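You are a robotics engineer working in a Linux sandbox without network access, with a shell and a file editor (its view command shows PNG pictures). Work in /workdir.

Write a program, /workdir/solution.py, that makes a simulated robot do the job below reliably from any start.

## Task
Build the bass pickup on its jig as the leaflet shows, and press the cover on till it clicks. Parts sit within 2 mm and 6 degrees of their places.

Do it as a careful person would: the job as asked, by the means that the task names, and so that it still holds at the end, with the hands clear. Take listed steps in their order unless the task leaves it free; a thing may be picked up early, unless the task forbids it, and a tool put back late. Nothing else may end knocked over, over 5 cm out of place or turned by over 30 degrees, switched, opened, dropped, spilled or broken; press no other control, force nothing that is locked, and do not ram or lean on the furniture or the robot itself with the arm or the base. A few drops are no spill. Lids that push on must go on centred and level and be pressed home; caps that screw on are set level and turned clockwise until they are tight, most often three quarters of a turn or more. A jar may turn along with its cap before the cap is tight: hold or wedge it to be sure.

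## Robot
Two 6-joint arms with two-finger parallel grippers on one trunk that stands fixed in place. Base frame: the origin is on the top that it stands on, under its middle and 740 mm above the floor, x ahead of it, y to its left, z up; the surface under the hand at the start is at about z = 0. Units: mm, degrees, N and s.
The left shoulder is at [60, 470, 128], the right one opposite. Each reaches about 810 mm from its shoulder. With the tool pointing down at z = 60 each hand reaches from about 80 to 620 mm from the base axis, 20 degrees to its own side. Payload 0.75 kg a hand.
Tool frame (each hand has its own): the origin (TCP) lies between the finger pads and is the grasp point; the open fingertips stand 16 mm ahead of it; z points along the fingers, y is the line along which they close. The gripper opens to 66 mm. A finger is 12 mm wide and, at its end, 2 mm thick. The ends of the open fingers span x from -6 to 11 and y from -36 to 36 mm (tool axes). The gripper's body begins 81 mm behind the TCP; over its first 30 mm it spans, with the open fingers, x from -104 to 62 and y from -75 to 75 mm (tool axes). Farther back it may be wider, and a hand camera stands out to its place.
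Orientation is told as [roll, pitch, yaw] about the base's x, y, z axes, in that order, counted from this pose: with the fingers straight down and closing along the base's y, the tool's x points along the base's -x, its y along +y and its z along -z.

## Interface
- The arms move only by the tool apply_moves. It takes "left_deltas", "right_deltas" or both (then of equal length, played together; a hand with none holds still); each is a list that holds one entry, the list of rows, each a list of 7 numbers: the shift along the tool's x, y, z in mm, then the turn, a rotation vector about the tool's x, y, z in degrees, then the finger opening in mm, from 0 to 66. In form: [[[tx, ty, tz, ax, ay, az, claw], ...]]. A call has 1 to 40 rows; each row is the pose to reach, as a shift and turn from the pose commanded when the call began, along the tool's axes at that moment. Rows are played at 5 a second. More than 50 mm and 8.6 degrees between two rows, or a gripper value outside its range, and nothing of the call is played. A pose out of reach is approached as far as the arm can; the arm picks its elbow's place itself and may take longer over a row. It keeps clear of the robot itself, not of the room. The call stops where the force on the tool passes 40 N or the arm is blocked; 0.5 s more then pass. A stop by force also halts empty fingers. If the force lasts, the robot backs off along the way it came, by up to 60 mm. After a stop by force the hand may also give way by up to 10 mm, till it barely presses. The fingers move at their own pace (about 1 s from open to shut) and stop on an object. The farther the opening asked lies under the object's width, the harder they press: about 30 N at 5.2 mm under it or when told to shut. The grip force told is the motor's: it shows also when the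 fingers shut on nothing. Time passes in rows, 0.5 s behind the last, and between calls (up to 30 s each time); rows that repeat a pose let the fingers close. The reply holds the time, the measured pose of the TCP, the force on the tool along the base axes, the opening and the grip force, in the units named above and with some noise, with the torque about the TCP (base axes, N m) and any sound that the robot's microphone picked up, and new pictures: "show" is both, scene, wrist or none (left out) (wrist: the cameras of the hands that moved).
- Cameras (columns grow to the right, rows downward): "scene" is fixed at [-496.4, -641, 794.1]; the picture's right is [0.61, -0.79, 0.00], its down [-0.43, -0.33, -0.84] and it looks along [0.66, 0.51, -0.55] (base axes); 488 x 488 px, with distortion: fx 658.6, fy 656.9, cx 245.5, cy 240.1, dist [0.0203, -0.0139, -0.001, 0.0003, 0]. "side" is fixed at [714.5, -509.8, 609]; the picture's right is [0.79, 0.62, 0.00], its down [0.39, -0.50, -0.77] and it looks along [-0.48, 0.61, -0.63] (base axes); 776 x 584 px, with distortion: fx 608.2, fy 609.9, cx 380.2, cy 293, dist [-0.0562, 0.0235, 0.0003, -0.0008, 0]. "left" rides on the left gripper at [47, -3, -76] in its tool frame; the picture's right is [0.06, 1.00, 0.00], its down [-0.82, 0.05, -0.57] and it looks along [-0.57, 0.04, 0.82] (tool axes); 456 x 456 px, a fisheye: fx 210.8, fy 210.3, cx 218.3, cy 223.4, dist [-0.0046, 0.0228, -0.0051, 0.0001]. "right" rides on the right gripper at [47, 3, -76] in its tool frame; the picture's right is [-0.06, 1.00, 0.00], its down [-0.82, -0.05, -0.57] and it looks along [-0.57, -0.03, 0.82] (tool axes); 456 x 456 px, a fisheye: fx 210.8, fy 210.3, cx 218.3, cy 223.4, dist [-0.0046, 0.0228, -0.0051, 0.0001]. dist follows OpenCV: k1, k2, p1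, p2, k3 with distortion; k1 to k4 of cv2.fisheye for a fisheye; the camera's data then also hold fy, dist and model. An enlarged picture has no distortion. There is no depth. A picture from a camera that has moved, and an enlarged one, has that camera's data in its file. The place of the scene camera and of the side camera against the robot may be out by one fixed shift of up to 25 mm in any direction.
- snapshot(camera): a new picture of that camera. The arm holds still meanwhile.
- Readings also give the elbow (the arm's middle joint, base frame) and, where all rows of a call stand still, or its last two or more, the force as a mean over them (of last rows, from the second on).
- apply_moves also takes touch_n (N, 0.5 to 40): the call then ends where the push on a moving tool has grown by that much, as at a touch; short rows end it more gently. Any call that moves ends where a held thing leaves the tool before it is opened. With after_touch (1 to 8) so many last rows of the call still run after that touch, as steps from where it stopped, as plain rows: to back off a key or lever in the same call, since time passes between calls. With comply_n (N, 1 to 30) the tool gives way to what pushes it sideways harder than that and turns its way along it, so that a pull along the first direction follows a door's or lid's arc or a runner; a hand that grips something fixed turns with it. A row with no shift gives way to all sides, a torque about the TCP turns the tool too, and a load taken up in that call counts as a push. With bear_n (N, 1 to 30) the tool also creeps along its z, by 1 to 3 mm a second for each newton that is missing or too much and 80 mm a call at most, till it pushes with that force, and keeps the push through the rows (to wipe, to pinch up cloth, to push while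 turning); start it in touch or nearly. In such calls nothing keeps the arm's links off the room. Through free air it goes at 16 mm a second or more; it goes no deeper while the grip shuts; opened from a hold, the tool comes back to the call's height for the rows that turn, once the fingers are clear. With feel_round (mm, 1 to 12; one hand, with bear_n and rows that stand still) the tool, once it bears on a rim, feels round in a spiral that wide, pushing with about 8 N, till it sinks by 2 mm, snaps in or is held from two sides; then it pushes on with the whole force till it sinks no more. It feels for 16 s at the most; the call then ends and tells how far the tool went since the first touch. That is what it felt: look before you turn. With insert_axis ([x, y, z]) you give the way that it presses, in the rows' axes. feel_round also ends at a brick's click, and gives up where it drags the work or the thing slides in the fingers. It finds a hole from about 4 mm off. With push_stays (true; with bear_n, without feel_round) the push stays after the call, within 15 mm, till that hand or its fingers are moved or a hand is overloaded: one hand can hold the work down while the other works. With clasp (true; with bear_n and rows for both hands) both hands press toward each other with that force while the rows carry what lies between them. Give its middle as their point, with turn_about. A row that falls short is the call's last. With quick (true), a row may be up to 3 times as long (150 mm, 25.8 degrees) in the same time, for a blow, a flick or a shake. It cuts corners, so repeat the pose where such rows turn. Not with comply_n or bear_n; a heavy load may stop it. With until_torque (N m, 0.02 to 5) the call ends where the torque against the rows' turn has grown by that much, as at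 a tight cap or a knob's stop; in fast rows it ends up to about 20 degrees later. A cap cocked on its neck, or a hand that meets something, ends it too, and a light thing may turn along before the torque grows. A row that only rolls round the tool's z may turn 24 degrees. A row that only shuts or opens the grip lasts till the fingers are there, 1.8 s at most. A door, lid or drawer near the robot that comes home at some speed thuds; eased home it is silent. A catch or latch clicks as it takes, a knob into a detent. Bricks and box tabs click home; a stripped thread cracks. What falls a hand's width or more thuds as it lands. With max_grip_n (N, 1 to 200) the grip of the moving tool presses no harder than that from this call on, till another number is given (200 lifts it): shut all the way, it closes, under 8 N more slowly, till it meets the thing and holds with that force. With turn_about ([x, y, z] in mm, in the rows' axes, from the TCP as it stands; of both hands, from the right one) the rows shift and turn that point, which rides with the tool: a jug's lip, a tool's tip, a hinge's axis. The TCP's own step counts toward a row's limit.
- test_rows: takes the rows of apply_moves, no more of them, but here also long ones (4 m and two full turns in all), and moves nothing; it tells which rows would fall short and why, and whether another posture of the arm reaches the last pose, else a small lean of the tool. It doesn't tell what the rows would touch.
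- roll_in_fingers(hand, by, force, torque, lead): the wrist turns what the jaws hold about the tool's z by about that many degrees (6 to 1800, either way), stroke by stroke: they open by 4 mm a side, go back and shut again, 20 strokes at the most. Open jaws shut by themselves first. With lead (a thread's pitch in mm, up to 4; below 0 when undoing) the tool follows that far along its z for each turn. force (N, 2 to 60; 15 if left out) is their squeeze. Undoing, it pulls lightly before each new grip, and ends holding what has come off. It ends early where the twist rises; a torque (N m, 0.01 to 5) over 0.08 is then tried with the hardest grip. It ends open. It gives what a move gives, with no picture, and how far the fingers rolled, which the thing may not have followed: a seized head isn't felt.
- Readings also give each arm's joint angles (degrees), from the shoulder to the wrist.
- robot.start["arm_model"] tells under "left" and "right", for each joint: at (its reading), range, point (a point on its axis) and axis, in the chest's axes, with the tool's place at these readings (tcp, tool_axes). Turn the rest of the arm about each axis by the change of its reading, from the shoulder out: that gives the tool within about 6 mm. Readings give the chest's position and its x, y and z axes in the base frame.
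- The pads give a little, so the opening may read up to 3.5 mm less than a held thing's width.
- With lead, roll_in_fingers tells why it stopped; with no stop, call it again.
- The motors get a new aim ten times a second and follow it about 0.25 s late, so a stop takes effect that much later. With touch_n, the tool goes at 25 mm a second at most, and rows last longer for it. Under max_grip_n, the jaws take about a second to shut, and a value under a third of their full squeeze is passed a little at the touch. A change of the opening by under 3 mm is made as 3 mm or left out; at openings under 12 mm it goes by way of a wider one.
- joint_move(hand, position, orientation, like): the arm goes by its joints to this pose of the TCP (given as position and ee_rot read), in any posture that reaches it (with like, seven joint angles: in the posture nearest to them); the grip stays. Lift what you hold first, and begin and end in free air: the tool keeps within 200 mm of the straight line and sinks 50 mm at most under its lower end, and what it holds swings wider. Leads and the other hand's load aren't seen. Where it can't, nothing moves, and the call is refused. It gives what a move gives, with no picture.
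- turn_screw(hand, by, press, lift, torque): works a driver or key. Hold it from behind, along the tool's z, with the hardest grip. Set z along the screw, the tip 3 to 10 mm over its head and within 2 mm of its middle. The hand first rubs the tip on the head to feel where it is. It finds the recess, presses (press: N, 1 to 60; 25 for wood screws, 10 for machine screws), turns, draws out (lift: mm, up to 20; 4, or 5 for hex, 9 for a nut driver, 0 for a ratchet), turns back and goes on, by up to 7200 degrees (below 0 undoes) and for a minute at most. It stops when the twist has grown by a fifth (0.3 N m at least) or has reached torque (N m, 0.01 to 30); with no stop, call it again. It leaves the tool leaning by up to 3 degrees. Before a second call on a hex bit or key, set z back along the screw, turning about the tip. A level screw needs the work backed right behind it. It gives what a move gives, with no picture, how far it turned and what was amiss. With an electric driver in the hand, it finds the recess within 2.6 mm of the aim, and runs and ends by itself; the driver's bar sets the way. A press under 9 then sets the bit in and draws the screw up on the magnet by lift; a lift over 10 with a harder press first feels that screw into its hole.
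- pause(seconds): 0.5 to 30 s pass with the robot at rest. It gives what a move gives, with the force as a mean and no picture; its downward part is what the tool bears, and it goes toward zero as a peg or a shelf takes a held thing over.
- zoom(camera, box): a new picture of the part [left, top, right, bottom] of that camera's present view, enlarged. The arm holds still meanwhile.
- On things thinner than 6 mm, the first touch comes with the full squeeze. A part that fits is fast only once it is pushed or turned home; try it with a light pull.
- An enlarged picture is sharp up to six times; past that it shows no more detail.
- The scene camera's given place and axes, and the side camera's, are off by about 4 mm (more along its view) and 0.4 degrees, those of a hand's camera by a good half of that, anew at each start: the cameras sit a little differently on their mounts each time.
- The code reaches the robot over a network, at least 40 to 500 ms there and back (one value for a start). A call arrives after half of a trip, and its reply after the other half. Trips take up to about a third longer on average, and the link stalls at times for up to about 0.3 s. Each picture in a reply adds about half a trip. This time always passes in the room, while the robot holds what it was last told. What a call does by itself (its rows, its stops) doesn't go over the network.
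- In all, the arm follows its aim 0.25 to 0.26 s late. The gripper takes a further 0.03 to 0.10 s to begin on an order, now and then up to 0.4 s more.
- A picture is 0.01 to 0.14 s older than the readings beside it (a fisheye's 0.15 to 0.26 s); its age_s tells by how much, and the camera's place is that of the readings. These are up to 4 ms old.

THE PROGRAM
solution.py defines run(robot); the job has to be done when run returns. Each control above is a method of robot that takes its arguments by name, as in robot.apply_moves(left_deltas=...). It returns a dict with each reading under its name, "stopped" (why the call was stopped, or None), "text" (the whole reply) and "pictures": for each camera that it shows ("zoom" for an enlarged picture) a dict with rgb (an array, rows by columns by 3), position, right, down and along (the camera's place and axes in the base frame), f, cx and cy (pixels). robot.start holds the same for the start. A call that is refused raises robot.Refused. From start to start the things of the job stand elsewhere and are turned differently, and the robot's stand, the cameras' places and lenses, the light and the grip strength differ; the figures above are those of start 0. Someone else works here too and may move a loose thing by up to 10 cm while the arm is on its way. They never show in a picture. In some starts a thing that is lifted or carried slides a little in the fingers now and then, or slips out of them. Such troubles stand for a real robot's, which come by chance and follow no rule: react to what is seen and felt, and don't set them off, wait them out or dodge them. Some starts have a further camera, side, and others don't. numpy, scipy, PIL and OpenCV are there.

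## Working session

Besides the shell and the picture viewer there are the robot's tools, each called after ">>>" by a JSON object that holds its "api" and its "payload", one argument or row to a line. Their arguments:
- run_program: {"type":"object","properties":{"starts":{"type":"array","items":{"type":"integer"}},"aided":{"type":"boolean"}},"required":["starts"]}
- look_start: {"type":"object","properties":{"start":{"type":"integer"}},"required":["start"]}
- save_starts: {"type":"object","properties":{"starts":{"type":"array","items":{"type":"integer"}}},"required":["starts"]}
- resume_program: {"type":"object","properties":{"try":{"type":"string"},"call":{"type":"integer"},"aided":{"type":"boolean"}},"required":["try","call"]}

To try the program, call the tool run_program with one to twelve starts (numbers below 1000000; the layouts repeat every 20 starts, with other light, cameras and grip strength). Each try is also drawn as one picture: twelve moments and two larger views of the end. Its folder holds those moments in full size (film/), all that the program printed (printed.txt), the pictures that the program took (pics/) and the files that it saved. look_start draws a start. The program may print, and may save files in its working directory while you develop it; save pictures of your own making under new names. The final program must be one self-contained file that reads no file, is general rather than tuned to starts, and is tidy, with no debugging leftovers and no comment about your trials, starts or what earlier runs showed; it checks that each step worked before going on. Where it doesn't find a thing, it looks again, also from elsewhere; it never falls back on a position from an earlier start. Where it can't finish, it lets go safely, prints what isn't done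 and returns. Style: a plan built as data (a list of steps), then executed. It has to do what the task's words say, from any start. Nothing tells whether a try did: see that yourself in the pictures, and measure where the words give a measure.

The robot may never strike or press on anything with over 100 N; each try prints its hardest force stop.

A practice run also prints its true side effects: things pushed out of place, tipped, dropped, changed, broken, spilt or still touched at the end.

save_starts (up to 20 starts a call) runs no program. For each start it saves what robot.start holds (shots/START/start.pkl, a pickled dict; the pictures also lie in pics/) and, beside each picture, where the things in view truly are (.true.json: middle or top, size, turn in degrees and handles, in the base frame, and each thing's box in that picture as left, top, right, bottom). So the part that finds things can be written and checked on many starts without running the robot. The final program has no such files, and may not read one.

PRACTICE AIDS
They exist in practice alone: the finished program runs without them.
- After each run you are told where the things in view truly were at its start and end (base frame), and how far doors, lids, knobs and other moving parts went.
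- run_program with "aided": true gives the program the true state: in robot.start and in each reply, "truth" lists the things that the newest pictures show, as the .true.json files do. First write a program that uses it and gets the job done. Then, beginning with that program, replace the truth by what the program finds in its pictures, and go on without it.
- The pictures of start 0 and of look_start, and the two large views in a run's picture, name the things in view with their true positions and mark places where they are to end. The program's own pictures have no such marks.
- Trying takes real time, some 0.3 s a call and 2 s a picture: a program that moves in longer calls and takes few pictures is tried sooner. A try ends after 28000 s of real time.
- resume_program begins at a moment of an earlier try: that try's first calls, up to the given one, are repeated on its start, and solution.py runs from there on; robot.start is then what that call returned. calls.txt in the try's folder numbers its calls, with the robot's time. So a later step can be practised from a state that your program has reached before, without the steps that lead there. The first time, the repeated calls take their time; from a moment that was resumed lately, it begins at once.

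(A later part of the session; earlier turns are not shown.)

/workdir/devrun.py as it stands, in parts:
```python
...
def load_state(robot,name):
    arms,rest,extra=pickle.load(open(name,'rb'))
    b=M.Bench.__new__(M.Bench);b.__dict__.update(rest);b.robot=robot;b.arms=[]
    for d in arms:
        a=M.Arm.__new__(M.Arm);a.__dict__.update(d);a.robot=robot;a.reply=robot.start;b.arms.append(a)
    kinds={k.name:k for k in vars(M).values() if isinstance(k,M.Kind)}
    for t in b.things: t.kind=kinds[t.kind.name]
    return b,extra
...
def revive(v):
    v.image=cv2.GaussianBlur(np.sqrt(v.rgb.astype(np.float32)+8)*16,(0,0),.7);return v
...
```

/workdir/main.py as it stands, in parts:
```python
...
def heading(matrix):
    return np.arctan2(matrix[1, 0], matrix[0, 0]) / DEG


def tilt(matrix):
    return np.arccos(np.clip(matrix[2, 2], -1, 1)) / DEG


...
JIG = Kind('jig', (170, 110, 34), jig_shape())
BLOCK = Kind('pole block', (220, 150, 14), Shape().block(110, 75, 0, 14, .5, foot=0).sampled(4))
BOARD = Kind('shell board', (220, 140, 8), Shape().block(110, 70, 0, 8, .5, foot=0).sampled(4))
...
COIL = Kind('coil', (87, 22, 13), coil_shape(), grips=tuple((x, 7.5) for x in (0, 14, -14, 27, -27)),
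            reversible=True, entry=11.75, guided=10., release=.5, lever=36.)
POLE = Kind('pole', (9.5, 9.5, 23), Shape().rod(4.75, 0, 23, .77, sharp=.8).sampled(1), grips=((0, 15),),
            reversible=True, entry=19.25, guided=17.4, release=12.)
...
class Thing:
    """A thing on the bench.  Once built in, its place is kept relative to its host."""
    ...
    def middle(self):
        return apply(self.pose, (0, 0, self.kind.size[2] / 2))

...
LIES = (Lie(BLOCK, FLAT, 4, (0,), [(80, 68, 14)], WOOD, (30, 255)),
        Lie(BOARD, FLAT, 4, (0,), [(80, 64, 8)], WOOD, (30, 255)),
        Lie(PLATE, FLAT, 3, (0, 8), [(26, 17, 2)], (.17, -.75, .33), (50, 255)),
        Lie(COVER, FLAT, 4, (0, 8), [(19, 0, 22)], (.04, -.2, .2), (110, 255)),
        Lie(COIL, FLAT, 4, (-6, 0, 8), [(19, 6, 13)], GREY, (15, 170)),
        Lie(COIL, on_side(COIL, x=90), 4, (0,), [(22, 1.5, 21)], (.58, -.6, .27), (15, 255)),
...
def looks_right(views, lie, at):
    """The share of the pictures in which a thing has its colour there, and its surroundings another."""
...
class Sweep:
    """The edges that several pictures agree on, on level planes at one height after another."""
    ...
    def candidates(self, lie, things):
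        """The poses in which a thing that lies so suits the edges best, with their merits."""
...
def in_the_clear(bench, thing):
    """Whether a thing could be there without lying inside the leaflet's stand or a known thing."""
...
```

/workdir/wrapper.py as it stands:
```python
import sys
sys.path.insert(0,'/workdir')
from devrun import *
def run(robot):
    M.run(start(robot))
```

>>> {"api": "run_program", "payload": {
  "starts": [110,111,113,114]
}}

```text
start 110: the program ran to its end; ended at 1052 s after 491 calls; force stops 0; side effects: none; picture: runs/025_start110/film.png
truly, at the start (base frame, mm): pickup jig middle [288.0, 85.0, 17.0], turned 177.0 degrees; brass baseplate middle [215.0, 240.0, 26.0], turned -90.0 degrees; ferrite bar middle [275.0, 240.0, 19.0], turned -90.0 degrees; copper coil middle [318.0, -155.0, 21.0], turned -89.0 degrees; copper coil middle [353.0, -165.0, 21.0], turned -90.0 degrees; steel pole middle [146.0, -251.0, 12.0], turned -131.0 degrees; steel pole middle [143.0, -100.0, 12.0], turned -88.0 degrees; steel pole middle [232.0, -77.0, 12.0], turned 143.0 degrees; steel pole middle [180.0, -260.0, 5.0], turned 19.0 degrees; steel pole middle [242.0, -111.0, 18.0], turned -90.0 degrees; steel pole middle [293.0, -252.0, 12.0], turned -61.0 degrees; steel pole middle [242.0, -183.0, 18.0], turned -90.0 degrees; steel pole middle [242.0, -219.0, 18.0], turned -90.0 degrees; pickup cover middle [353.0, 253.0, 19.0], turned 121.0 degrees; pickup leaflet middle [522.0, -48.0, 133.0], turned -86.0 degrees; pole block middle [270.0, -165.0, 7.0], turned -90.0 degrees
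truly, at the end (base frame, mm): pickup jig middle [288.0, 85.0, 17.0], turned 177.0 degrees; brass baseplate middle [288.0, 85.0, 36.0], turned -3.0 degrees; ferrite bar middle [287.0, 85.0, 31.0], turned -3.0 degrees; copper coil middle [287.0, 73.0, 41.0], turned -3.0 degrees; copper coil middle [288.0, 96.0, 41.0], turned -3.0 degrees; steel pole middle [260.0, 97.0, 40.0], turned -23.0 degrees; steel pole middle [278.0, 74.0, 40.0], turned -176.0 degrees; steel pole middle [316.0, 72.0, 40.0], turned 70.0 degrees; steel pole middle [279.0, 96.0, 40.0], turned 72.0 degrees; steel pole middle [297.0, 73.0, 40.0], turned -30.0 degrees; steel pole middle [298.0, 96.0, 40.0], turned -153.0 degrees; steel pole middle [259.0, 75.0, 40.0], turned -29.0 degrees; steel pole middle [317.0, 95.0, 40.0], turned 150.0 degrees; pickup cover middle [288.0, 85.0, 39.0], turned -3.0 degrees; shell board middle [270.0, 240.0, 8.0], turned -90.0 degrees; pole block middle [270.0, -167.0, 7.0], turned -90.0 degrees
The pickup is built and its cover has clicked home.

start 111: the program ran to its end; ended at 808 s after 440 calls; force stops 0; side effects: none; picture: runs/025_start111/film.png
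truly, at the start (base frame, mm): pickup jig middle [267.0, -2.0, 17.0], turned -170.0 degrees; brass baseplate middle [257.0, 176.0, 26.0], turned -98.0 degrees; ferrite bar middle [317.0, 168.0, 19.0], turned -98.0 degrees; copper coil middle [348.0, -165.0, 21.0], turned -90.0 degrees; copper coil middle [403.0, -165.0, 21.0], turned -90.0 degrees; steel pole middle [192.0, -152.0, 12.0], turned 22.0 degrees; steel pole middle [195.0, -221.0, 12.0], turned 90.0 degrees; steel pole middle [342.0, -253.0, 12.0], turned 127.0 degrees; steel pole middle [250.0, -219.0, 18.0], turned -90.0 degrees; steel pole middle [292.0, -111.0, 18.0], turned -90.0 degrees; steel pole middle [293.0, -252.0, 12.0], turned -76.0 degrees; steel pole middle [292.0, -183.0, 18.0], turned -90.0 degrees; steel pole middle [292.0, -219.0, 18.0], turned -90.0 degrees; pickup cover middle [421.0, 182.0, 17.0], turned 87.0 degrees; pole block middle [320.0, -165.0, 7.0], turned -90.0 degrees; shell board middle [312.0, 169.0, 8.0], turned -98.0 degrees
truly, at the end (base frame, mm): pickup jig middle [267.0, -2.0, 17.0], turned -170.0 degrees; brass baseplate middle [267.0, -2.0, 36.0], turned -170.0 degrees; ferrite bar middle [267.0, -2.0, 31.0], turned 10.0 degrees; copper coil middle [265.0, 9.0, 41.0], turned 10.0 degrees; copper coil middle [269.0, -14.0, 41.0], turned -170.0 degrees; steel pole middle [260.0, -15.0, 40.0], turned 20.0 degrees; steel pole middle [256.0, 7.0, 40.0], turned -55.0 degrees; steel pole middle [294.0, 14.0, 40.0], turned 115.0 degrees; steel pole middle [297.0, -9.0, 40.0], turned -173.0 degrees; steel pole middle [241.0, -18.0, 40.0], turned -83.0 degrees; steel pole middle [274.0, 10.0, 40.0], turned 55.0 degrees; steel pole middle [278.0, -12.0, 40.0],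 turned -83.0 degrees; steel pole middle [237.0, 4.0, 40.0], turned -84.0 degrees; pickup cover middle [267.0, -2.0, 39.0], turned -170.0 degrees; pole block middle [319.0, -166.0, 7.0], turned -90.0 degrees; shell board middle [312.0, 169.0, 8.0], turned -98.0 degrees
The pickup is built and its cover has clicked home.

start 113: the program ran to its end; ended at 1649 s after 833 calls; force stops 0; side effects: none; picture: runs/025_start113/film.png
truly, at the start (base frame, mm): pickup jig middle [228.0, -20.0, 17.0], turned -135.0 degrees; brass baseplate middle [225.0, 178.0, 26.0], turned -82.0 degrees; ferrite bar middle [284.0, 186.0, 19.0], turned -82.0 degrees; copper coil middle [298.0, -215.0, 21.0], turned -90.0 degrees; copper coil middle [353.0, -215.0, 21.0], turned -90.0 degrees; steel pole middle [153.0, -180.0, 12.0], turned 15.0 degrees; steel pole middle [359.0, -295.0, 12.0], turned 58.0 degrees; steel pole middle [395.0, -164.0, 12.0], turned 74.0 degrees; steel pole middle [395.0, -255.0, 12.0], turned -136.0 degrees; steel pole middle [242.0, -161.0, 18.0], turned -90.0 degrees; steel pole middle [242.0, -197.0, 18.0], turned -90.0 degrees; steel pole middle [280.0, -315.0, 5.0], turned -6.0 degrees; steel pole middle [242.0, -269.0, 18.0], turned -90.0 degrees; pickup cover middle [351.0, 195.0, 19.0], turned -82.0 degrees; pole block middle [270.0, -215.0, 7.0], turned -90.0 degrees; shell board middle [279.0, 185.0, 8.0], turned -82.0 degrees
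truly, at the end (base frame, mm): pickup jig middle [228.0, -20.0, 17.0], turned -135.0 degrees; brass baseplate middle [228.0, -20.0, 36.0], turned 45.0 degrees; ferrite bar middle [228.0, -20.0, 31.0], turned -135.0 degrees; copper coil middle [220.0, -12.0, 41.0], turned -135.0 degrees; copper coil middle [236.0, -29.0, 41.0], turned -135.0 degrees; steel pole middle [213.0, -19.0, 40.0], turned 59.0 degrees; steel pole middle [256.0, -9.0, 40.0], turned 12.0 degrees; steel pole middle [240.0, 8.0, 40.0], turned 120.0 degrees; steel pole middle [229.0, -35.0, 40.0], turned 120.0 degrees; steel pole middle [200.0, -32.0, 40.0], turned -43.0 degrees; steel pole middle [227.0, -6.0, 40.0], turned -41.0 degrees; steel pole middle [243.0, -22.0, 40.0], turned 180.0 degrees; steel pole middle [216.0, -49.0, 40.0], turned -41.0 degrees; pickup cover middle [228.0, -20.0, 39.0], turned -135.0 degrees; pole block middle [270.0, -216.0, 7.0], turned -90.0 degrees; shell board middle [279.0, 185.0, 8.0], turned -82.0 degrees
coil 1 on its pins: the fingers did not get the coil
coil 2 on its pins: no loose coil is to be seen
coil 2 on its pins: the coil is not where it was seen
coil 2 on its pins: no loose coil is to be seen
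coil 2 on its pins: the coil is not where it was seen
The pickup is built and its cover has clicked home.

start 114: the program ran to its end; ended at 1042 s after 494 calls; force stops 0; side effects: none; picture: runs/025_start114/film.png
truly, at the start (base frame, mm): pickup jig middle [275.0, 25.0, 17.0], turned -98.0 degrees; brass baseplate middle [270.0, 232.0, 26.0], turned -95.0 degrees; ferrite bar middle [330.0, 227.0, 19.0], turned -95.0 degrees; copper coil middle [348.0, -165.0, 21.0], turned -90.0 degrees; copper coil middle [409.0, -220.0, 21.0], turned 132.0 degrees; steel pole middle [198.0, -194.0, 12.0], turned 44.0 degrees; steel pole middle [208.0, -246.0, 12.0], turned 21.0 degrees; steel pole middle [193.0, -98.0, 12.0], turned 99.0 degrees; steel pole middle [250.0, -219.0, 18.0], turned -90.0 degrees; steel pole middle [292.0, -111.0, 18.0], turned -90.0 degrees; steel pole middle [308.0, -253.0, 12.0], turned -83.0 degrees; steel pole middle [292.0, -183.0, 18.0], turned -90.0 degrees; steel pole middle [259.0, -263.0, 5.0], turned -5.0 degrees; pickup cover middle [409.0, 275.0, 19.0], turned -108.0 degrees; pole block middle [320.0, -165.0, 7.0], turned -90.0 degrees; shell board middle [325.0, 227.0, 8.0], turned -95.0 degrees
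truly, at the end (base frame, mm): pickup jig middle [275.0, 25.0, 17.0], turned -98.0 degrees; brass baseplate middle [275.0, 25.0, 36.0], turned -98.0 degrees; ferrite bar middle [275.0, 24.0, 31.0], turned -98.0 degrees; copper coil middle [264.0, 26.0, 41.0], turned -98.0 degrees; copper coil middle [286.0, 23.0, 41.0], turned 82.0 degrees; steel pole middle [290.0, 51.0, 40.0], turned 129.0 degrees; steel pole middle [262.0, 17.0, 40.0], turned 154.0 degrees; steel pole middle [285.0, 13.0, 40.0], turned -174.0 degrees; steel pole middle [260.0, -2.0, 40.0], turned 84.0 degrees; steel pole middle [282.0, -5.0, 40.0], turned 114.0 degrees; steel pole middle [265.0, 36.0, 40.0], turned -80.0 degrees; steel pole middle [287.0, 32.0, 40.0], turned -36.0 degrees; steel pole middle [268.0, 54.0, 40.0], turned 7.0 degrees; pickup cover middle [275.0, 25.0, 39.0], turned -98.0 degrees; shell board middle [325.0, 227.0, 8.0], turned -95.0 degrees; pole block middle [320.0, -166.0, 7.0], turned -90.0 degrees
The pickup is built and its cover has clicked home.
```

```bash
cd /workdir; cp solution.py solution_025.py; cp wrapper.py solution.py; ls runs/025_start113 | head; ls runs/025_start113/pics | wc -l; ls runs/025_start113/film; head -5 runs/025_start113/calls.txt | cut -c1-200; df -h /workdir | tail -1
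```

```text
calls.txt
film
film.png
pics
printed.txt
solution.py
678
00_0s.png
01_52s.png
02_91s.png
03_158s.png
04_244s.png
05_375s.png
06_525s.png
07_779s.png
08_926s.png
09_1155s.png
10_1355s.png
11_1649s.png
1 1.5 s joint_move
2 2.9 s joint_move
3 5.3 s apply_moves
4 9.1 s apply_moves
5 11.6 s apply_moves
/dev/vda        252G   15G   68G  18% /
```

View /workdir/runs/025_start113/film.png

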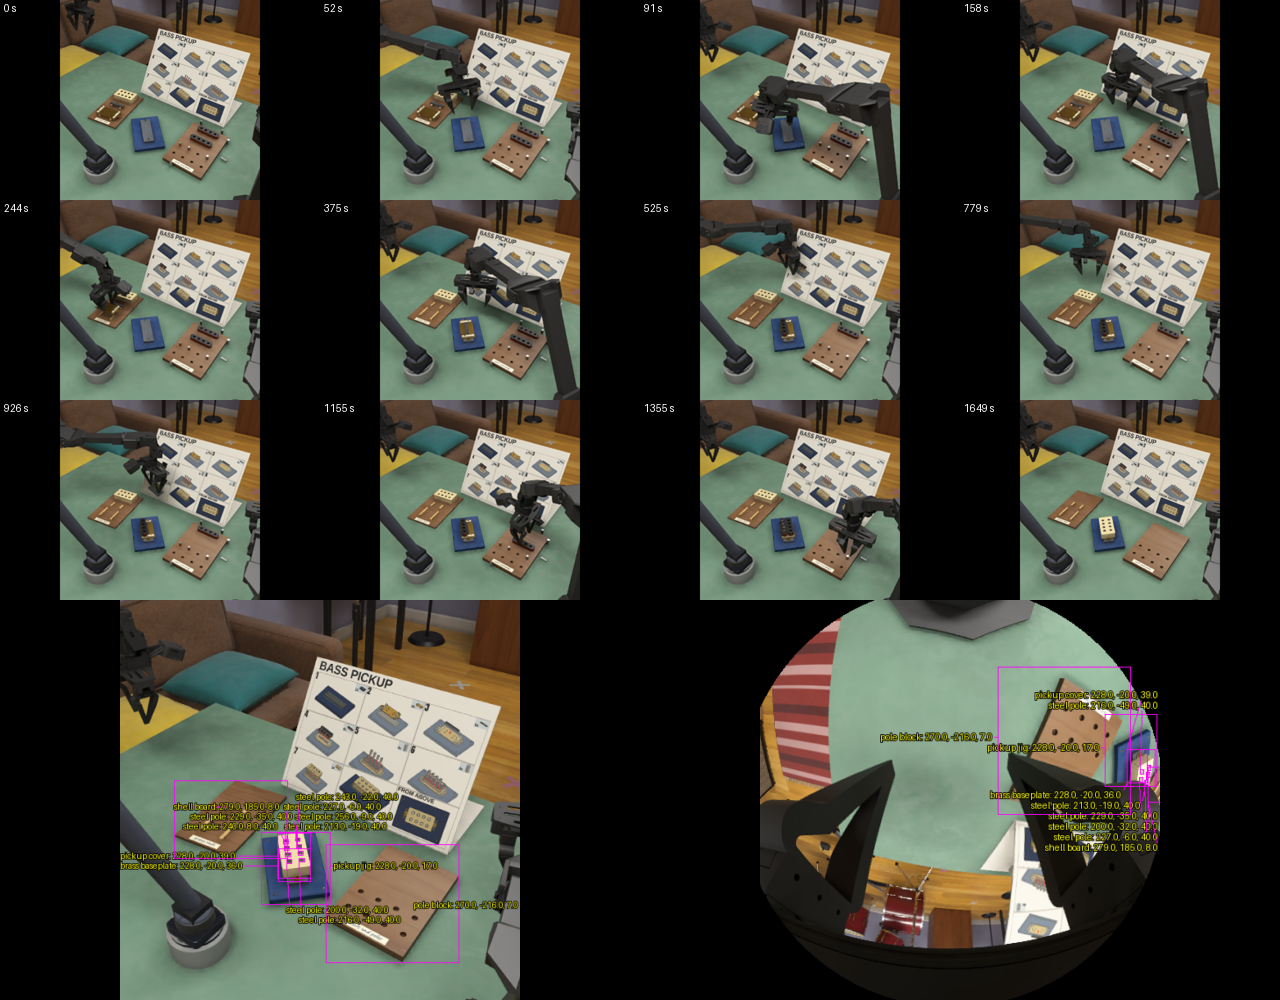

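>>> {"api": "run_program", "payload": {
  "starts": [113,100,102,103,105,106]
}}

```text
start 113: the program ran to its end; ended at 1424 s after 665 calls; force stops 0; side effects: none; picture: runs/026_start113/film.png
truly, at the start (base frame, mm): pickup jig middle [228.0, -20.0, 17.0], turned -135.0 degrees; brass baseplate middle [225.0, 178.0, 26.0], turned -82.0 degrees; ferrite bar middle [284.0, 186.0, 19.0], turned -82.0 degrees; copper coil middle [298.0, -215.0, 21.0], turned -90.0 degrees; copper coil middle [353.0, -215.0, 21.0], turned -90.0 degrees; steel pole middle [153.0, -180.0, 12.0], turned 15.0 degrees; steel pole middle [359.0, -295.0, 12.0], turned 58.0 degrees; steel pole middle [395.0, -164.0, 12.0], turned 74.0 degrees; steel pole middle [395.0, -255.0, 12.0], turned -136.0 degrees; steel pole middle [242.0, -161.0, 18.0], turned -90.0 degrees; steel pole middle [242.0, -197.0, 18.0], turned -90.0 degrees; steel pole middle [280.0, -315.0, 5.0], turned -6.0 degrees; steel pole middle [242.0, -269.0, 18.0], turned -90.0 degrees; pickup cover middle [351.0, 195.0, 19.0], turned -82.0 degrees; pole block middle [270.0, -215.0, 7.0], turned -90.0 degrees; shell board middle [279.0, 185.0, 8.0], turned -82.0 degrees
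truly, at the end (base frame, mm): pickup jig middle [228.0, -20.0, 17.0], turned -135.0 degrees; brass baseplate middle [228.0, -20.0, 36.0], turned 45.0 degrees; ferrite bar middle [228.0, -19.0, 31.0], turned -135.0 degrees; copper coil middle [220.0, -12.0, 41.0], turned -135.0 degrees; copper coil middle [353.0, -215.0, 21.0], turned -90.0 degrees; steel pole middle [153.0, -180.0, 12.0], turned 15.0 degrees; steel pole middle [359.0, -295.0, 12.0], turned 58.0 degrees; steel pole middle [395.0, -164.0, 12.0], turned 74.0 degrees; steel pole middle [395.0, -255.0, 12.0], turned -136.0 degrees; steel pole middle [242.0, -161.0, 18.0], turned -90.0 degrees; steel pole middle [242.0, -197.0, 18.0], turned -90.0 degrees; steel pole middle [280.0, -315.0, 5.0], turned -6.0 degrees; steel pole middle [242.0, -269.0, 18.0], turned -90.0 degrees; pickup cover middle [351.0, 195.0, 19.0], turned -82.0 degrees; pole block middle [270.0, -215.0, 7.0], turned -90.0 degrees; shell board middle [279.0, 185.0, 8.0], turned -82.0 degrees
coil 1 on its pins: the fingers did not get the coil
coil 1 on its pins: the coil is not where it was seen
coil 2 on its pins: the coil is not where it was seen
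coil 2 on its pins: the coil is not where it was seen
coil 2 on its pins: the fingers did not get the coil
coil 2 on its pins: no loose coil is to be seen
coil 2 on its pins: the coil is not where it was seen
coil 2 on its pins: the fingers did not get the coil
Not done: coil 2 on its pins; pole 1 in coil 1; pole 2 in coil 1; pole 3 in coil 1; pole 4 in coil 1; pole 1 in coil 2; pole 2 in coil 2; pole 3 in coil 2; pole 4 in coil 2; cover over the coils; pressing the cover home

start 100: the program ran to its end; ended at 957 s after 504 calls; force stops 0; side effects: none; picture: runs/026_start100/film.png
truly, at the start (base frame, mm): pickup jig middle [287.0, 44.0, 17.0], turned 171.0 degrees; brass baseplate middle [258.0, 247.0, 26.0], turned -92.0 degrees; ferrite bar middle [318.0, 245.0, 19.0], turned -92.0 degrees; copper coil middle [373.0, -137.0, 21.0], turned 169.0 degrees; copper coil middle [447.0, -228.0, 7.0], turned 93.0 degrees; steel pole middle [265.0, -78.0, 12.0], turned -70.0 degrees; steel pole middle [331.0, -81.0, 12.0], turned 27.0 degrees; steel pole middle [227.0, -81.0, 12.0], turned 100.0 degrees; steel pole middle [250.0, -257.0, 12.0], turned -74.0 degrees; steel pole middle [292.0, -111.0, 18.0], turned -90.0 degrees; steel pole middle [292.0, -147.0, 18.0], turned -90.0 degrees; steel pole middle [292.0, -183.0, 18.0], turned -90.0 degrees; steel pole middle [292.0, -219.0, 18.0], turned -90.0 degrees; pickup cover middle [372.0, 217.0, 19.0], turned -106.0 degrees; pickup leaflet middle [564.0, 44.0, 133.0], turned -92.0 degrees; shell board middle [313.0, 245.0, 8.0], turned -92.0 degrees
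truly, at the end (base frame, mm): pickup jig middle [286.0, 45.0, 17.0], turned 171.0 degrees; brass baseplate middle [287.0, 45.0, 36.0], turned -9.0 degrees; ferrite bar middle [286.0, 45.0, 31.0], turned -9.0 degrees; copper coil middle [285.0, 33.0, 41.0], turned 172.0 degrees; copper coil middle [288.0, 56.0, 41.0], turned -9.0 degrees; steel pole middle [313.0, 29.0, 40.0], turned -86.0 degrees; steel pole middle [294.0, 32.0, 40.0], turned -22.0 degrees; steel pole middle [276.0, 35.0, 40.0], turned 99.0 degrees; steel pole middle [260.0, 60.0, 40.0], turned -146.0 degrees; steel pole middle [257.0, 38.0, 40.0], turned -40.0 degrees; steel pole middle [316.0, 52.0, 40.0], turned -39.0 degrees; steel pole middle [298.0, 54.0, 40.0], turned -39.0 degrees; steel pole middle [279.0, 57.0, 40.0], turned -39.0 degrees; pickup cover middle [287.0, 45.0, 39.0], turned -9.0 degrees; shell board middle [313.0, 245.0, 8.0], turned -92.0 degrees; pole block middle [321.0, -166.0, 7.0], turned -90.0 degrees
coil 2 on its pins: the coil is not where it was seen
The pickup is built and its cover has clicked home.

start 102: the program ran to its end; ended at 1259 s after 606 calls; force stops 0; side effects: none; picture: runs/026_start102/film.png
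truly, at the start (base frame, mm): pickup jig middle [220.0, 40.0, 17.0], turned -90.0 degrees; brass baseplate middle [179.0, 228.0, 26.0], turned -90.0 degrees; ferrite bar middle [239.0, 227.0, 19.0], turned -90.0 degrees; copper coil middle [270.0, -94.0, 21.0], turned -2.0 degrees; copper coil middle [88.0, -78.0, 11.0], turned 95.0 degrees; steel pole middle [150.0, -111.0, 18.0], turned -90.0 degrees; steel pole middle [200.0, -74.0, 12.0], turned -74.0 degrees; steel pole middle [344.0, -142.0, 12.0], turned 124.0 degrees; steel pole middle [150.0, -219.0, 18.0], turned -90.0 degrees; steel pole middle [261.0, -250.0, 12.0], turned 175.0 degrees; steel pole middle [192.0, -147.0, 18.0], turned -90.0 degrees; steel pole middle [192.0, -183.0, 18.0], turned -90.0 degrees; steel pole middle [202.0, -251.0, 12.0], turned -84.0 degrees; pickup cover middle [291.0, 229.0, 19.0], turned -90.0 degrees; pole block middle [220.0, -165.0, 7.0], turned -90.0 degrees; shell board middle [234.0, 227.0, 8.0], turned -90.0 degrees
truly, at the end (base frame, mm): pickup jig middle [220.0, 40.0, 17.0], turned -90.0 degrees; brass baseplate middle [220.0, 40.0, 36.0], turned 90.0 degrees; ferrite bar middle [220.0, 40.0, 31.0], turned 90.0 degrees; copper coil middle [208.0, 39.0, 41.0], turned 90.0 degrees; copper coil middle [231.0, 39.0, 41.0], turned -90.0 degrees; steel pole middle [208.0, 30.0, 40.0], turned 141.0 degrees; steel pole middle [208.0, 11.0, 40.0], turned 45.0 degrees; steel pole middle [231.0, 11.0, 40.0], turned -167.0 degrees; steel pole middle [231.0, 30.0, 40.0], turned 122.0 degrees; steel pole middle [231.0, 49.0, 40.0], turned 135.0 degrees; steel pole middle [208.0, 49.0, 40.0], turned 21.0 degrees; steel pole middle [208.0, 68.0, 40.0], turned -29.0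 degrees; steel pole middle [231.0, 68.0, 40.0], turned 80.0 degrees; pickup cover middle [220.0, 40.0, 39.0], turned 90.0 degrees; shell board middle [234.0, 227.0, 8.0], turned -90.0 degrees; pole block middle [220.0, -167.0, 7.0], turned -89.0 degrees
baseplate on the jig: the left arm did not get there: stopped in row 7 (left hand): the held thing left the tool; the commanded pose is now the measured one
baseplate on the jig: the left arm did not get there: stopped in row 6 (left hand): the held thing left the tool; the commanded pose is now the measured one
The pickup is built and its cover has clicked home.

start 103: the program ran to its end; ended at 1189 s after 570 calls; force stops 0; side effects: none; picture: runs/026_start103/film.png
truly, at the start (base frame, mm): pickup jig middle [239.0, 53.0, 17.0], turned 129.0 degrees; brass baseplate middle [265.0, 240.0, 26.0], turned -90.0 degrees; ferrite bar middle [325.0, 240.0, 19.0], turned -90.0 degrees; copper coil middle [348.0, -165.0, 21.0], turned -90.0 degrees; copper coil middle [229.0, -251.0, 18.0], turned -107.0 degrees; steel pole middle [274.0, -77.0, 12.0], turned -25.0 degrees; steel pole middle [311.0, -78.0, 12.0], turned 176.0 degrees; steel pole middle [438.0, -201.0, 12.0], turned -162.0 degrees; steel pole middle [443.0, -252.0, 12.0], turned -42.0 degrees; steel pole middle [292.0, -111.0, 18.0], turned -90.0 degrees; steel pole middle [345.0, -79.0, 12.0], turned 27.0 degrees; steel pole middle [292.0, -183.0, 18.0], turned -90.0 degrees; steel pole middle [292.0, -219.0, 18.0], turned -90.0 degrees; pickup cover middle [448.0, 305.0, 16.0], turned -19.0 degrees; pickup leaflet middle [569.0, -8.0, 133.0], turned -93.0 degrees; shell board middle [320.0, 240.0, 8.0], turned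 -90.0 degrees
truly, at the end (base frame, mm): pickup jig middle [239.0, 53.0, 17.0], turned 129.0 degrees; brass baseplate middle [239.0, 53.0, 36.0], turned 129.0 degrees; ferrite bar middle [239.0, 53.0, 31.0], turned 129.0 degrees; copper coil middle [230.0, 46.0, 41.0], turned 130.0 degrees; copper coil middle [248.0, 60.0, 41.0], turned 129.0 degrees; steel pole middle [248.0, 23.0, 40.0], turned 175.0 degrees; steel pole middle [236.0, 38.0, 40.0], turned 121.0 degrees; steel pole middle [242.0, 68.0, 40.0], turned -131.0 degrees; steel pole middle [230.0, 82.0, 40.0], turned 22.0 degrees; steel pole middle [225.0, 53.0, 40.0], turned -20.0 degrees; steel pole middle [212.0, 68.0, 40.0], turned -1.0 degrees; steel pole middle [266.0, 38.0, 40.0], turned -20.0 degrees; steel pole middle [254.0, 53.0, 40.0], turned -20.0 degrees; pickup cover middle [239.0, 53.0, 39.0], turned -51.0 degrees; shell board middle [320.0, 240.0, 8.0], turned -90.0 degrees; pole block middle [320.0, -165.0, 7.0], turned -90.0 degrees
coil 1 on its pins: the coil is not where it was seen
coil 2 on its pins: the coil is not where it was seen
The pickup is built and its cover has clicked home.

start 105: the program ran to its end; ended at 910 s after 459 calls; force stops 0; side effects: none; picture: runs/026_start105/film.png
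truly, at the start (base frame, mm): pickup jig middle [249.0, 26.0, 17.0], turned -64.0 degrees; brass baseplate middle [266.0, 223.0, 26.0], turned -81.0 degrees; ferrite bar middle [326.0, 233.0, 19.0], turned -81.0 degrees; copper coil middle [369.0, -264.0, 11.0], turned -175.0 degrees; copper coil middle [403.0, -165.0, 21.0], turned -90.0 degrees; steel pole middle [250.0, -111.0, 18.0], turned -90.0 degrees; steel pole middle [202.0, -200.0, 12.0], turned -9.0 degrees; steel pole middle [245.0, -252.0, 12.0], turned 96.0 degrees; steel pole middle [441.0, -222.0, 12.0], turned -78.0 degrees; steel pole middle [292.0, -111.0, 18.0], turned -90.0 degrees; steel pole middle [292.0, -147.0, 18.0], turned -90.0 degrees; steel pole middle [365.0, -64.0, 5.0], turned 3.0 degrees; steel pole middle [292.0, -219.0, 18.0], turned -90.0 degrees; pickup cover middle [394.0, 216.0, 19.0], turned 76.0 degrees; pole block middle [320.0, -165.0, 7.0], turned -90.0 degrees; pickup leaflet middle [568.0, 14.0, 133.0], turned -90.0 degrees
truly, at the end (base frame, mm): pickup jig middle [249.0, 26.0, 17.0], turned -64.0 degrees; brass baseplate middle [249.0, 26.0, 36.0], turned 116.0 degrees; ferrite bar middle [249.0, 26.0, 31.0], turned 116.0 degrees; copper coil middle [259.0, 30.0, 41.0], turned -64.0 degrees; copper coil middle [239.0, 20.0, 41.0], turned 116.0 degrees; steel pole middle [272.0, 5.0, 40.0], turned 120.0 degrees; steel pole middle [251.0, -5.0, 40.0], turned 99.0 degrees; steel pole middle [234.0, 29.0, 40.0], turned -136.0 degrees; steel pole middle [226.0, 46.0, 40.0], turned -16.0 degrees; steel pole middle [263.0, 22.0, 40.0], turned 119.0 degrees; steel pole middle [246.0, 56.0, 40.0], turned -29.0 degrees; steel pole middle [255.0, 39.0, 40.0], turned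 161.0 degrees; steel pole middle [243.0, 12.0, 40.0], turned 121.0 degrees; pickup cover middle [249.0, 26.0, 39.0], turned -64.0 degrees; shell board middle [321.0, 232.0, 8.0], turned -81.0 degrees; pole block middle [319.0, -167.0, 7.0], turned -90.0 degrees
The pickup is built and its cover has clicked home.

start 106: the program ran to its end; ended at 1085 s after 469 calls; force stops 0; side effects: none; picture: runs/026_start106/film.png
truly, at the start (base frame, mm): pickup jig middle [267.0, 57.0, 17.0], turned -64.0 degrees; brass baseplate middle [265.0, 240.0, 26.0], turned -90.0 degrees; ferrite bar middle [325.0, 240.0, 19.0], turned -90.0 degrees; copper coil middle [322.0, -93.0, 21.0], turned 8.0 degrees; copper coil middle [451.0, -97.0, 11.0], turned 95.0 degrees; steel pole middle [202.0, -107.0, 12.0], turned -68.0 degrees; steel pole middle [189.0, -143.0, 5.0], turned 74.0 degrees; steel pole middle [250.0, -183.0, 18.0], turned -90.0 degrees; steel pole middle [414.0, -257.0, 12.0], turned -169.0 degrees; steel pole middle [292.0, -183.0, 18.0], turned 155.0 degrees; steel pole middle [292.0, -147.0, 18.0], turned -90.0 degrees; steel pole middle [287.0, -250.0, 12.0], turned -48.0 degrees; steel pole middle [292.0, -219.0, 18.0], turned -90.0 degrees; pickup cover middle [393.0, 240.0, 19.0], turned -90.0 degrees; pole block middle [320.0, -165.0, 7.0], turned -90.0 degrees; shell board middle [320.0, 240.0, 8.0], turned -90.0 degrees
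truly, at the end (base frame, mm): pickup jig middle [267.0, 57.0, 17.0], turned -64.0 degrees; brass baseplate middle [267.0, 57.0, 36.0], turned 116.0 degrees; ferrite bar middle [267.0, 57.0, 31.0], turned 116.0 degrees; copper coil middle [257.0, 51.0, 41.0], turned 116.0 degrees; copper coil middle [278.0, 61.0, 41.0], turned -64.0 degrees; steel pole middle [290.0, 36.0, 40.0], turned -22.0 degrees; steel pole middle [273.0, 70.0, 40.0], turned 163.0 degrees; steel pole middle [269.0, 26.0, 40.0], turned -31.0 degrees; steel pole middle [244.0, 77.0, 40.0], turned -106.0 degrees; steel pole middle [265.0, 87.0, 40.0], turned 76.0 degrees; steel pole middle [282.0, 53.0, 40.0], turned -31.0 degrees; steel pole middle [253.0, 60.0, 40.0], turned -77.0 degrees; steel pole middle [261.0, 43.0, 40.0], turned -30.0 degrees; pickup cover middle [267.0, 57.0, 39.0], turned 116.0 degrees; shell board middle [320.0, 240.0, 8.0], turned -90.0 degrees; pole block middle [318.0, -167.0, 7.0], turned -90.0 degrees
The pickup is built and its cover has clicked home.
```

```bash
cd /workdir; grep -E "found coil|PLAN coil|measure coil|SETBACK|at grasp|closed|DONE|cal " runs/026_start113/dbg.txt | cut -c1-200; ls runs/026_start113/*survey*
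```

```text
[8 21s] DONE getting the hands ready
[50 111s] cal [ 0.22  0.08 -0.12 -1.52  1.1   1.34  0.02  0.35 -0.01] [ 1.02  0.75 -0.27 -2.58 -0.08 -0.06 -0.12 -0.21  0.  ] rms [0.37 0.45 0.44 0.21 0.14 0.05] 11
[50 111s] DONE finding the jig
[107 204s] found coil 0.51 [ 298.  -215.    20.5] 0.0 True
[107 204s] found coil 0.15 [174. 158.  19.] 90.0 True
[113 247s] at grasp [ 0.54  0.64 -0.01 -0.19  0.04  0.03]
[114 249s] closed 50.0 [ 1.35 -0.05  1.87  0.01  0.44  0.03]
[128 272s] DONE baseplate on the jig
[133 282s] at grasp [0.   0.62 0.32 0.1  0.1  0.02]
[134 285s] closed 10.8 [-0.8   1.19  0.9  -0.09 -0.2   0.02]
[150 311s] DONE ferrite bar between the lugs
[150 311s] PLAN coil left cost 33.22 final False tool [  0.   -5.   -6.5 -90.   -0.   -0. ] open 23 from [174.36 159.3   19.65] to [267.21 328.39   7.78]
[152 318s] measure coil 0.75 [-23.63  -2.61   1.27  -0.61  -2.01  -0.53]
[152 318s] PLAN coil left cost 33.22 final False tool [  0.   -5.   -6.5 -90.   -0.   -0. ] open 23 from [172.82 183.1   22.54] to [267.21 328.39   7.78]
[154 325s] measure coil 0.69 [ 2.43 -0.5   0.79 -0.93 -0.02  0.11]
[157 331s] at grasp [-0.55  0.28 -0.14 -0.06 -0.02  0.16]
[158 334s] closed 0.0 [ 0.54  0.35  0.97 -0.06 -0.02 -0.03]
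[159 335s] SETBACK coil 1 on its pins the fingers did not get the coil
[217 437s] found coil 0.51 [ 298.  -215.    20.5] 0.0 True
[217 437s] found coil 0.14 [173. 162.  19.] 90.0 True
[217 437s] PLAN coil left cost 33.17 final False tool [  0.   -5.   -6.5 -90.   -0.   -0. ] open 23 from [173.91 161.25  20.59] to [267.21 328.39   7.78]
[220 464s] measure coil 0.68 [-11.16  -2.66   2.46  -2.08  -2.51   2.54]
[220 464s] PLAN coil left cost 38.44 final False tool [  0.    -5.    -6.5  -89.75   7.85  -7.85] open 23 from [175.07 172.99  22.58] to [123.22 210.     7.78]
[222 471s] measure coil 0.69 [ 7.63 -1.1   0.16 -0.9   0.05  0.67]
[222 471s] PLAN coil left cost 33.17 final False tool [  0.   -5.   -6.5 -90.   -0.   -0. ] open 23 from [176.41 165.46  23.54] to [267.21 328.39   7.78]
[224 478s] measure coil 0.51 [-2.02 -0.92  0.03 -3.4   0.03 -0.98]
[224 478s] SETBACK coil 1 on its pins the coil is not where it was seen
[298 610s] found coil 0.49 [ 298.  -214.    20.5] 0.0 True
[298 610s] found coil 0.18 [ 298.  -227.    28.5] 0.0 True
[298 610s] found coil 0.13 [ 318. -214.   25.] 90.0 False
[298 610s] PLAN coil right cost 0.0 final True tool [ 0.   0.  -7.5  0.   0.   0. ] open 32 from [ 297.97 -214.91   18.23] to [217.99  -9.51  33.6 ]
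[300 638s] measure coil 0.81 [ 1.21 -0.08  0.01 -0.08  0.15  0.41]
[304 645s] at grasp [-0.21  0.34  0.73 -0.01 -0.14  0.05]
[305 648s] closed 21.5 [ 0.2   0.73  0.72 -0.11 -0.04  0.05]
[321 672s] DONE coil 1 on its pins
[321 672s] PLAN coil right cost 0.0 final True tool [ 0.   0.  -7.5  0.   0.   0. ] open 32 from [ 297.56 -227.15   28.39] to [234.2  -26.34  34.23]
[323 676s] measure coil 0.28 [  4.27 -19.6    1.33 -15.02  -6.92   1.12]
[323 676s] SETBACK coil 2 on its pins the coil is not where it was seen
[382 777s] found coil 0.34 [173. 172.  19.] 90.0 True
[382 777s] PLAN coil left cost 37.59 final False tool [  0.    -5.    -6.5  -89.75  -7.85   7.85] open 23 from [173.19 171.19  19.84] to [267.21 328.39   7.78]
[385 805s] measure coil 0.73 [-14.07  -1.77   1.67  -2.12  -2.2    0.51]
[385 805s] PLAN coil left cost 37.59 final False tool [  0.    -5.    -6.5  -89.75  -7.85   7.85] open 23 from [173.18 185.61  21.35] to [267.21 328.39   7.78]
[387 813s] measure coil 0.51 [ 0.58 -1.26 -0.1  -3.34  0.03 -0.3 ]
[387 813s] SETBACK coil 2 on its pins the coil is not where it was seen
[445 915s] found coil 0.14 [171. 173.  19.] 90.0 True
[445 915s] PLAN coil left cost 37.54 final False tool [  0.    -5.    -6.5  -89.75  -7.85   7.85] open 23 from [172.25 173.01  19.19] to [267.21 328.39   7.78]
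[448 943s] measure coil 0.68 [ 6.99 -2.64  2.29 -1.43  0.18 -1.79]
[448 943s] PLAN coil left cost 34.12 final False tool [  0.   -5.   -6.5 -90.   -0.   -0. ] open 23 from [175.47 166.47  21.92] to [267.21 328.39   7.78]
[450 950s] measure coil 0.69 [-11.57  -1.69   0.36  -2.17  -0.09   3.11]
[450 950s] PLAN coil left cost 44.54 final False tool [  0.    -5.    -6.5  -89.75   7.85  -7.85] open 23 from [174.05 178.03  22.77] to [123.22 210.     7.78]
[452 964s] measure coil 0.76 [-19.17  -1.06  -1.13   3.35   0.03   0.64]
[455 971s] at grasp [-0.09  0.44  0.62  0.02  0.01 -0.18]
[456 973s] closed 0.0 [-0.32  0.3   0.87  0.01  0.01 -0.18]
[457 975s] SETBACK coil 2 on its pins the fingers did not get the coil
[531 1108s] SETBACK coil 2 on its pins no loose coil is to be seen
[589 1230s] found coil 0.16 [173. 171.  19.] 90.0 True
[589 1230s] PLAN coil left cost 37.59 final False tool [  0.    -5.    -6.5  -89.75  -7.85   7.85] open 23 from [173.22 170.87  19.11] to [267.21 328.39   7.78]
[592 1259s] measure coil 0.77 [-20.17  -2.56   1.43  -2.35  -2.36  -0.43]
[592 1259s] PLAN coil left cost 37.59 final False tool [  0.    -5.    -6.5  -89.75  -7.85   7.85] open 23 from [172.34 191.31  21.6 ] to [267.21 328.39   7.78]
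[594 1267s] measure coil 0.52 [-2.68 -0.56  0.07 -3.37 -0.1   0.97]
[594 1267s] SETBACK coil 2 on its pins the coil is not where it was seen
[652 1370s] found coil 0.22 [171. 173.  19.] 90.0 True
[652 1370s] PLAN coil left cost 37.54 final False tool [  0.    -5.    -6.5  -89.75  -7.85   7.85] open 23 from [172.25 172.77  19.35] to [267.21 328.39   7.78]
[655 1398s] measure coil 0.76 [-18.76  -2.18   2.82  -1.76   0.16   0.91]
[655 1398s] PLAN coil left cost 37.54 final False tool [  0.    -5.    -6.5  -89.75  -7.85   7.85] open 23 from [172.02 191.74  21.1 ] to [267.21 328.39   7.78]
[657 1405s] measure coil 0.69 [-0.77 -0.13 -0.01 -1.53  0.01  4.34]
[660 1412s] at grasp [-0.27 -0.14  0.3   0.16 -0.13 -0.13]
[661 1414s] closed 0.0 [ 0.6  -0.02  1.11  0.07 -0.13 -0.13]
[662 1416s] SETBACK coil 2 on its pins the fingers did not get the coil
runs/026_start113/s0107_survey.pkl
runs/026_start113/s0217_survey.pkl
runs/026_start113/s0298_survey.pkl
runs/026_start113/s0382_survey.pkl
runs/026_start113/s0445_survey.pkl
runs/026_start113/s0531_survey.pkl
runs/026_start113/s0589_survey.pkl
runs/026_start113/s0652_survey.pkl
```

```bash
cd /workdir; for s in 100 103 102; do echo == $s; grep -E "found coil|PLAN coil|measure coil|SETBACK" runs/026_start$s/dbg.txt | cut -c1-200; done; cat det4.py; cat an16.py
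```

```text
== 100
[111 205s] found coil 0.6 [ 368.  -137.    20.5] 0.0 True
[111 205s] found coil 0.57 [ 443.  -229.     6.5] 0.0 True
[111 205s] found coil 0.19 [216. 246.  19.] 90.0 False
[174 353s] PLAN coil right cost 3.29 final True tool [ 0.   0.  -7.5  0.   0.   0. ] open 32 from [ 368.69 -137.68   19.44] to [279.13  33.33  33.85]
[177 364s] measure coil 0.9 [-0.29  0.14  0.41 -0.49 -0.04 -0.22]
[200 399s] PLAN coil right cost 19.49 final True tool [ 27.    0.   -7.5   0.  -10.    0. ] open 32 from [ 442.92 -228.85    5.55] to [284.14  55.94  34.59]
[202 404s] measure coil 0.44 [22.65 20.74 -0.23  5.49 -0.45 -2.65]
[202 404s] SETBACK coil 2 on its pins the coil is not where it was seen
[262 509s] found coil 0.6 [ 493.  -268.     6.5] 0.0 True
[262 509s] PLAN coil right cost 6.71 final True tool [  0.    0.   -7.5   0.  -20.    0. ] open 32 from [ 493.16 -268.19    5.07] to [284.14  55.94  34.59]
[264 530s] measure coil 0.87 [ 0.04  0.18 -0.78 -0.97  0.05  0.  ]
== 103
[107 209s] found coil 0.57 [ 346.  -164.    20.5] 0.0 True
[107 209s] found coil 0.24 [ 208. -162.   25.] 90.0 True
[107 209s] found coil 0.23 [ 233.  -234.    20.5] 0.0 False
[107 209s] found coil 0.16 [483.  122.   14.5] 0.0 False
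[107 209s] found coil 0.13 [484.  142.   14.5] 0.0 False
[153 333s] PLAN coil right cost 35.19 final False tool [  0.   -5.   -6.5 -90.   -0.   -0. ] open 23 from [ 208.8  -162.08   25.93] to [ 153.22 -120.      7.78]
[156 348s] measure coil 0.45 [ 1.31 -3.97  4.73  0.95  1.05  1.05]
[156 348s] SETBACK coil 1 on its pins the coil is not where it was seen
[215 458s] found coil 0.57 [ 346.  -164.    20.5] 0.0 True
[215 458s] found coil 0.25 [ 233.  -234.    20.5] 0.0 True
[215 458s] found coil 0.17 [ 220. -184.   25.] 90.0 False
[215 458s] found coil 0.15 [ 220. -153.   25.] 90.0 False
[215 458s] PLAN coil right cost 2.54 final True tool [ 0.   0.  -7.5  0.   0.   0. ] open 32 from [ 345.74 -164.11   19.65] to [228.21  46.58  33.91]
[217 480s] measure coil 0.91 [ 0.18 -0.21  0.11 -0.45  0.24 -0.07]
[235 513s] PLAN coil right cost 4.53 final True tool [  0.    0.   -7.5   0.  -10.    0. ] open 32 from [ 232.52 -232.44   20.8 ] to [244.74  62.48  34.73]
[237 518s] measure coil 0.26 [16.29 10.17  8.01 11.27  3.86  0.5 ]
[237 518s] SETBACK coil 2 on its pins the coil is not where it was seen
[312 657s] found coil 0.63 [ 244.  -310.     6.5] 0.0 True
[312 657s] found coil 0.26 [ 212. -153.   25.] 90.0 False
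[312 657s] PLAN coil right cost 5.16 final True tool [ 0.   0.  -7.5  0.  10.   0. ] open 32 from [ 244.36 -310.19    5.44] to [244.74  62.48  34.73]
[314 685s] measure coil 0.85 [ 0.59 -0.3   0.78  0.3   0.19  0.07]
== 102
[107 221s] found coil 0.61 [274.  -94.   20.5] 0.0 True
[107 221s] found coil 0.26 [ 91.  -78.   14.5] 0.0 True
[107 221s] found coil 0.17 [137. 233.  19.] 90.0 False
[116 272s] SETBACK baseplate on the jig the left arm did not get there: stopped in row 7 (left hand): the held thing left the tool; the commanded pose is now the measured one
[176 376s] found coil 0.63 [274.  -94.   20.5] 0.0 True
[176 376s] found coil 0.31 [ 92. -78.  11.] 90.0 True
[176 376s] found coil 0.16 [324. 233.  19.] 90.0 False
[176 376s] found coil 0.16 [136. 210.  19.] 90.0 False
[187 427s] SETBACK baseplate on the jig the left arm did not get there: stopped in row 6 (left hand): the held thing left the tool; the commanded pose is now the measured one
[265 573s] found coil 0.62 [274.  -94.   20.5] 0.0 True
[265 573s] found coil 0.44 [ 92. -80.  11.] 90.0 True
[265 573s] found coil 0.18 [130. 217.  19.] 90.0 False
[314 696s] PLAN coil right cost 1.5 final True tool [  0.    0.   -7.5   0.  -10.    0. ] open 32 from [273.41 -94.25  20.61] to [211.42  40.62  33.87]
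[317 707s] measure coil 0.84 [ 0.75  0.9  -0.19  0.79  0.46  0.52]
[343 751s] PLAN coil right cost 42.81 final False tool [  0.    -5.    -6.5  -89.75  -7.85   7.85] open 23 from [ 91.49 -78.86  10.4 ] to [ 266.78 -330.      7.78]
[345 761s] measure coil 0.89 [ 1.36  0.01  0.48 -0.18  0.07 -0.27]
[360 789s] PLAN coil right cost 1.5 final True tool [  0.    0.   -7.5   0.  -10.    0. ] open 32 from [ 270.  -330.     6.5] to [234.36  40.6   34.57]
[362 797s] measure coil 0.91 [ 2.8  -2.48 -0.98 -0.25  0.27 -1.26]
import json,glob,re,time
from devrun import *
from main import *
class Rb: start={}
NAMES={'brass baseplate':PLATE,'ferrite bar':BAR,'copper coil':COIL,'steel pole':POLE,'pickup cover':COVER,'pole block':BLOCK,'shell board':BOARD,'pickup jig':JIG}
def truth(s):
    T={}
    for f in glob.glob(f'shots/{s%20}/pics/*.true.json'):
        for t in json.load(open(f))['things']:
            if t['name'] in NAMES: T[(t['name'],tuple(t['centre']))]=t
    return list(T.values())
for d in sys.argv[1:]:
    s=int(re.search(r'start(\d+)',d).group(1));f=sorted(glob.glob(d+'/s*_survey.pkl'))[0]
    b,ex=load_state(Rb(),f);views=[revive(v) for v in ex[0]];b.things=[b.jig];b.test=1
    T=truth(s);J=[t for t in T if t['name']=='pickup jig'][0];Tj=facing(shift(*J['centre'][:2])@turn(z=J['yaw']),b.jig.pose)
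    log=[];M.dbg=lambda *a:log.append(a);t0=time.time();recognise(b,views);out=d[5:]+':'
    for k in STOCK:
        L=[a for a in log if a[0]=='found' and a[1]==k.name];P=[np.array(t['centre']) for t in T if NAMES[t['name']] is k]
        if k in (BLOCK,BOARD) and not P: continue
        ok=lambda a:min(np.linalg.norm(apply(Tj@inv(level(b.jig.pose)),a[3])-p) for p in P)<(9 if k is POLE else 22)
        out+=' | '+k.name.split()[-1]+' '+' '.join(('%.2f'%a[2])[1:]+('' if ok(a) else 'X') for a in L[:STOCK[k]])+(' (%.2f)'%L[STOCK[k]][2] if len(L)>STOCK[k] else '')
    print(out,'%.0fs'%(time.time()-t0),flush=True)
import sys,glob
from devrun import *
from main import *
class Rb: start={}
d=sys.argv[1];pts=[tuple(map(float,a.split(','))) for a in sys.argv[2:]]
b,ex=load_state(Rb(),sorted(glob.glob(d+'/s*_survey.pkl'))[0]);views=[revive(v) for v in ex[0]]
rows=[]
for x,y,z in pts:
    L=[]
    for v in views:
        im,val=top_view(v,v.rgb,z,((x-60,y-60),(x+60,y+60)),2)
        if val[120,120]: L.append((np.hypot(*(v.pose[:2,3]-(x,y))),im))
    L=[im for _,im in sorted(L,key=lambda a:a[0])[:5]]
    L+=[np.zeros((240,240,3),np.uint8)]*(5-len(L));rows.append(np.hstack(L))
cv2.imwrite('v/an16.png',np.vstack(rows)[...,::-1])
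```

```bash
cd /workdir; python an16.py runs/026_start113 353,-215,27 298,-215,27 174,165,8; cat > an21.py <<'E'
import sys,glob
from devrun import *
from main import *
class Rb: start={}
f=sys.argv[1];p=np.array(eval(sys.argv[2]))
b,ex=load_state(Rb(),f);views=[revive(v) for v in ex[0]]
print([(t.kind.name,t.middle.round(),round(heading(t.pose))) for t in b.things if t.kind is not POLE]);print('leaflet',b.leaflet[:2,3],heading(b.leaflet))
b.things=[t for t in b.things if t.kind in (JIG,BLOCK,BOARD)]
for arm in b.arms:
    own=[v for v in views if v.arm==arm.hand];sw=Sweep(own)
    for lie in LIES:
        if lie.kind is COIL:
            for m,at in sw.candidates(lie,b.things[1:])[:30]:
                t=Thing(COIL,at)
                if np.linalg.norm(t.middle[:2]-p)<25: print(arm.hand,round(m,2),t.middle,round(heading(at)),round(tilt(at)),in_the_clear(b,t),round(looks_right(own,lie,at),2))
E
python an21.py runs/026_start113/s0107_survey.pkl 353,-215; python an21.py runs/026_start113/s0107_survey.pkl 174,165
```

```text
[('jig', array([226., -18.,  17.]), 46), ('pole block', array([ 270., -215.,    7.]), 0), ('shell board', array([277., 187.,   4.]), 8), ('baseplate', array([222., 179.,  26.]), 99), ('cover', array([349., 197.,  18.]), 98), ('coil', array([ 298., -216.,   18.]), 90), ('coil', array([174., 159.,  20.]), 97), ('ferrite bar', array([282., 187.,  20.]), 98)]
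leaflet [430. -32.] 0.0
right 0.51 [ 352.  -216.    14.5] 92 0 False 1.0
right 0.32 [ 353.  -235.    14.5] 92 0 False 0.86
right 0.3 [ 352.  -197.    14.5] 92 0 False 0.66
right 0.25 [ 330.  -213.    28.5] 92 0 True 0.0
right 0.59 [ 373. -222.   25.] 88 90 True 0.05
right 0.37 [ 337. -211.   25.] 88 90 True 0.0
[('jig', array([226., -18.,  17.]), 46), ('pole block', array([ 270., -215.,    7.]), 0), ('shell board', array([277., 187.,   4.]), 8), ('baseplate', array([222., 179.,  26.]), 99), ('cover', array([349., 197.,  18.]), 98), ('coil', array([ 298., -216.,   18.]), 90), ('coil', array([174., 159.,  20.]), 97), ('ferrite bar', array([282., 187.,  20.]), 98)]
leaflet [430. -32.] 0.0
left 0.3 [177.  172.   14.5] 100 0 True 0.25
left 0.3 [175.  182.   14.5] 100 0 True 0.0
left 0.29 [178.  163.   14.5] 100 0 True 0.12
left 0.27 [180.  154.   14.5] 100 0 True 0.0
left 0.25 [181.  144.   14.5] 100 0 True 0.0
left 0.44 [187. 174.  19.] 96 90 True 0.25
left 0.44 [174. 158.  19.] 96 90 True 0.33
left 0.41 [170. 185.  19.] 100 90 True 0.08
left 0.4 [166. 153.  11.] 104 90 True 0.0
left 0.38 [161. 175.  11.] 100 90 True 0.0
```

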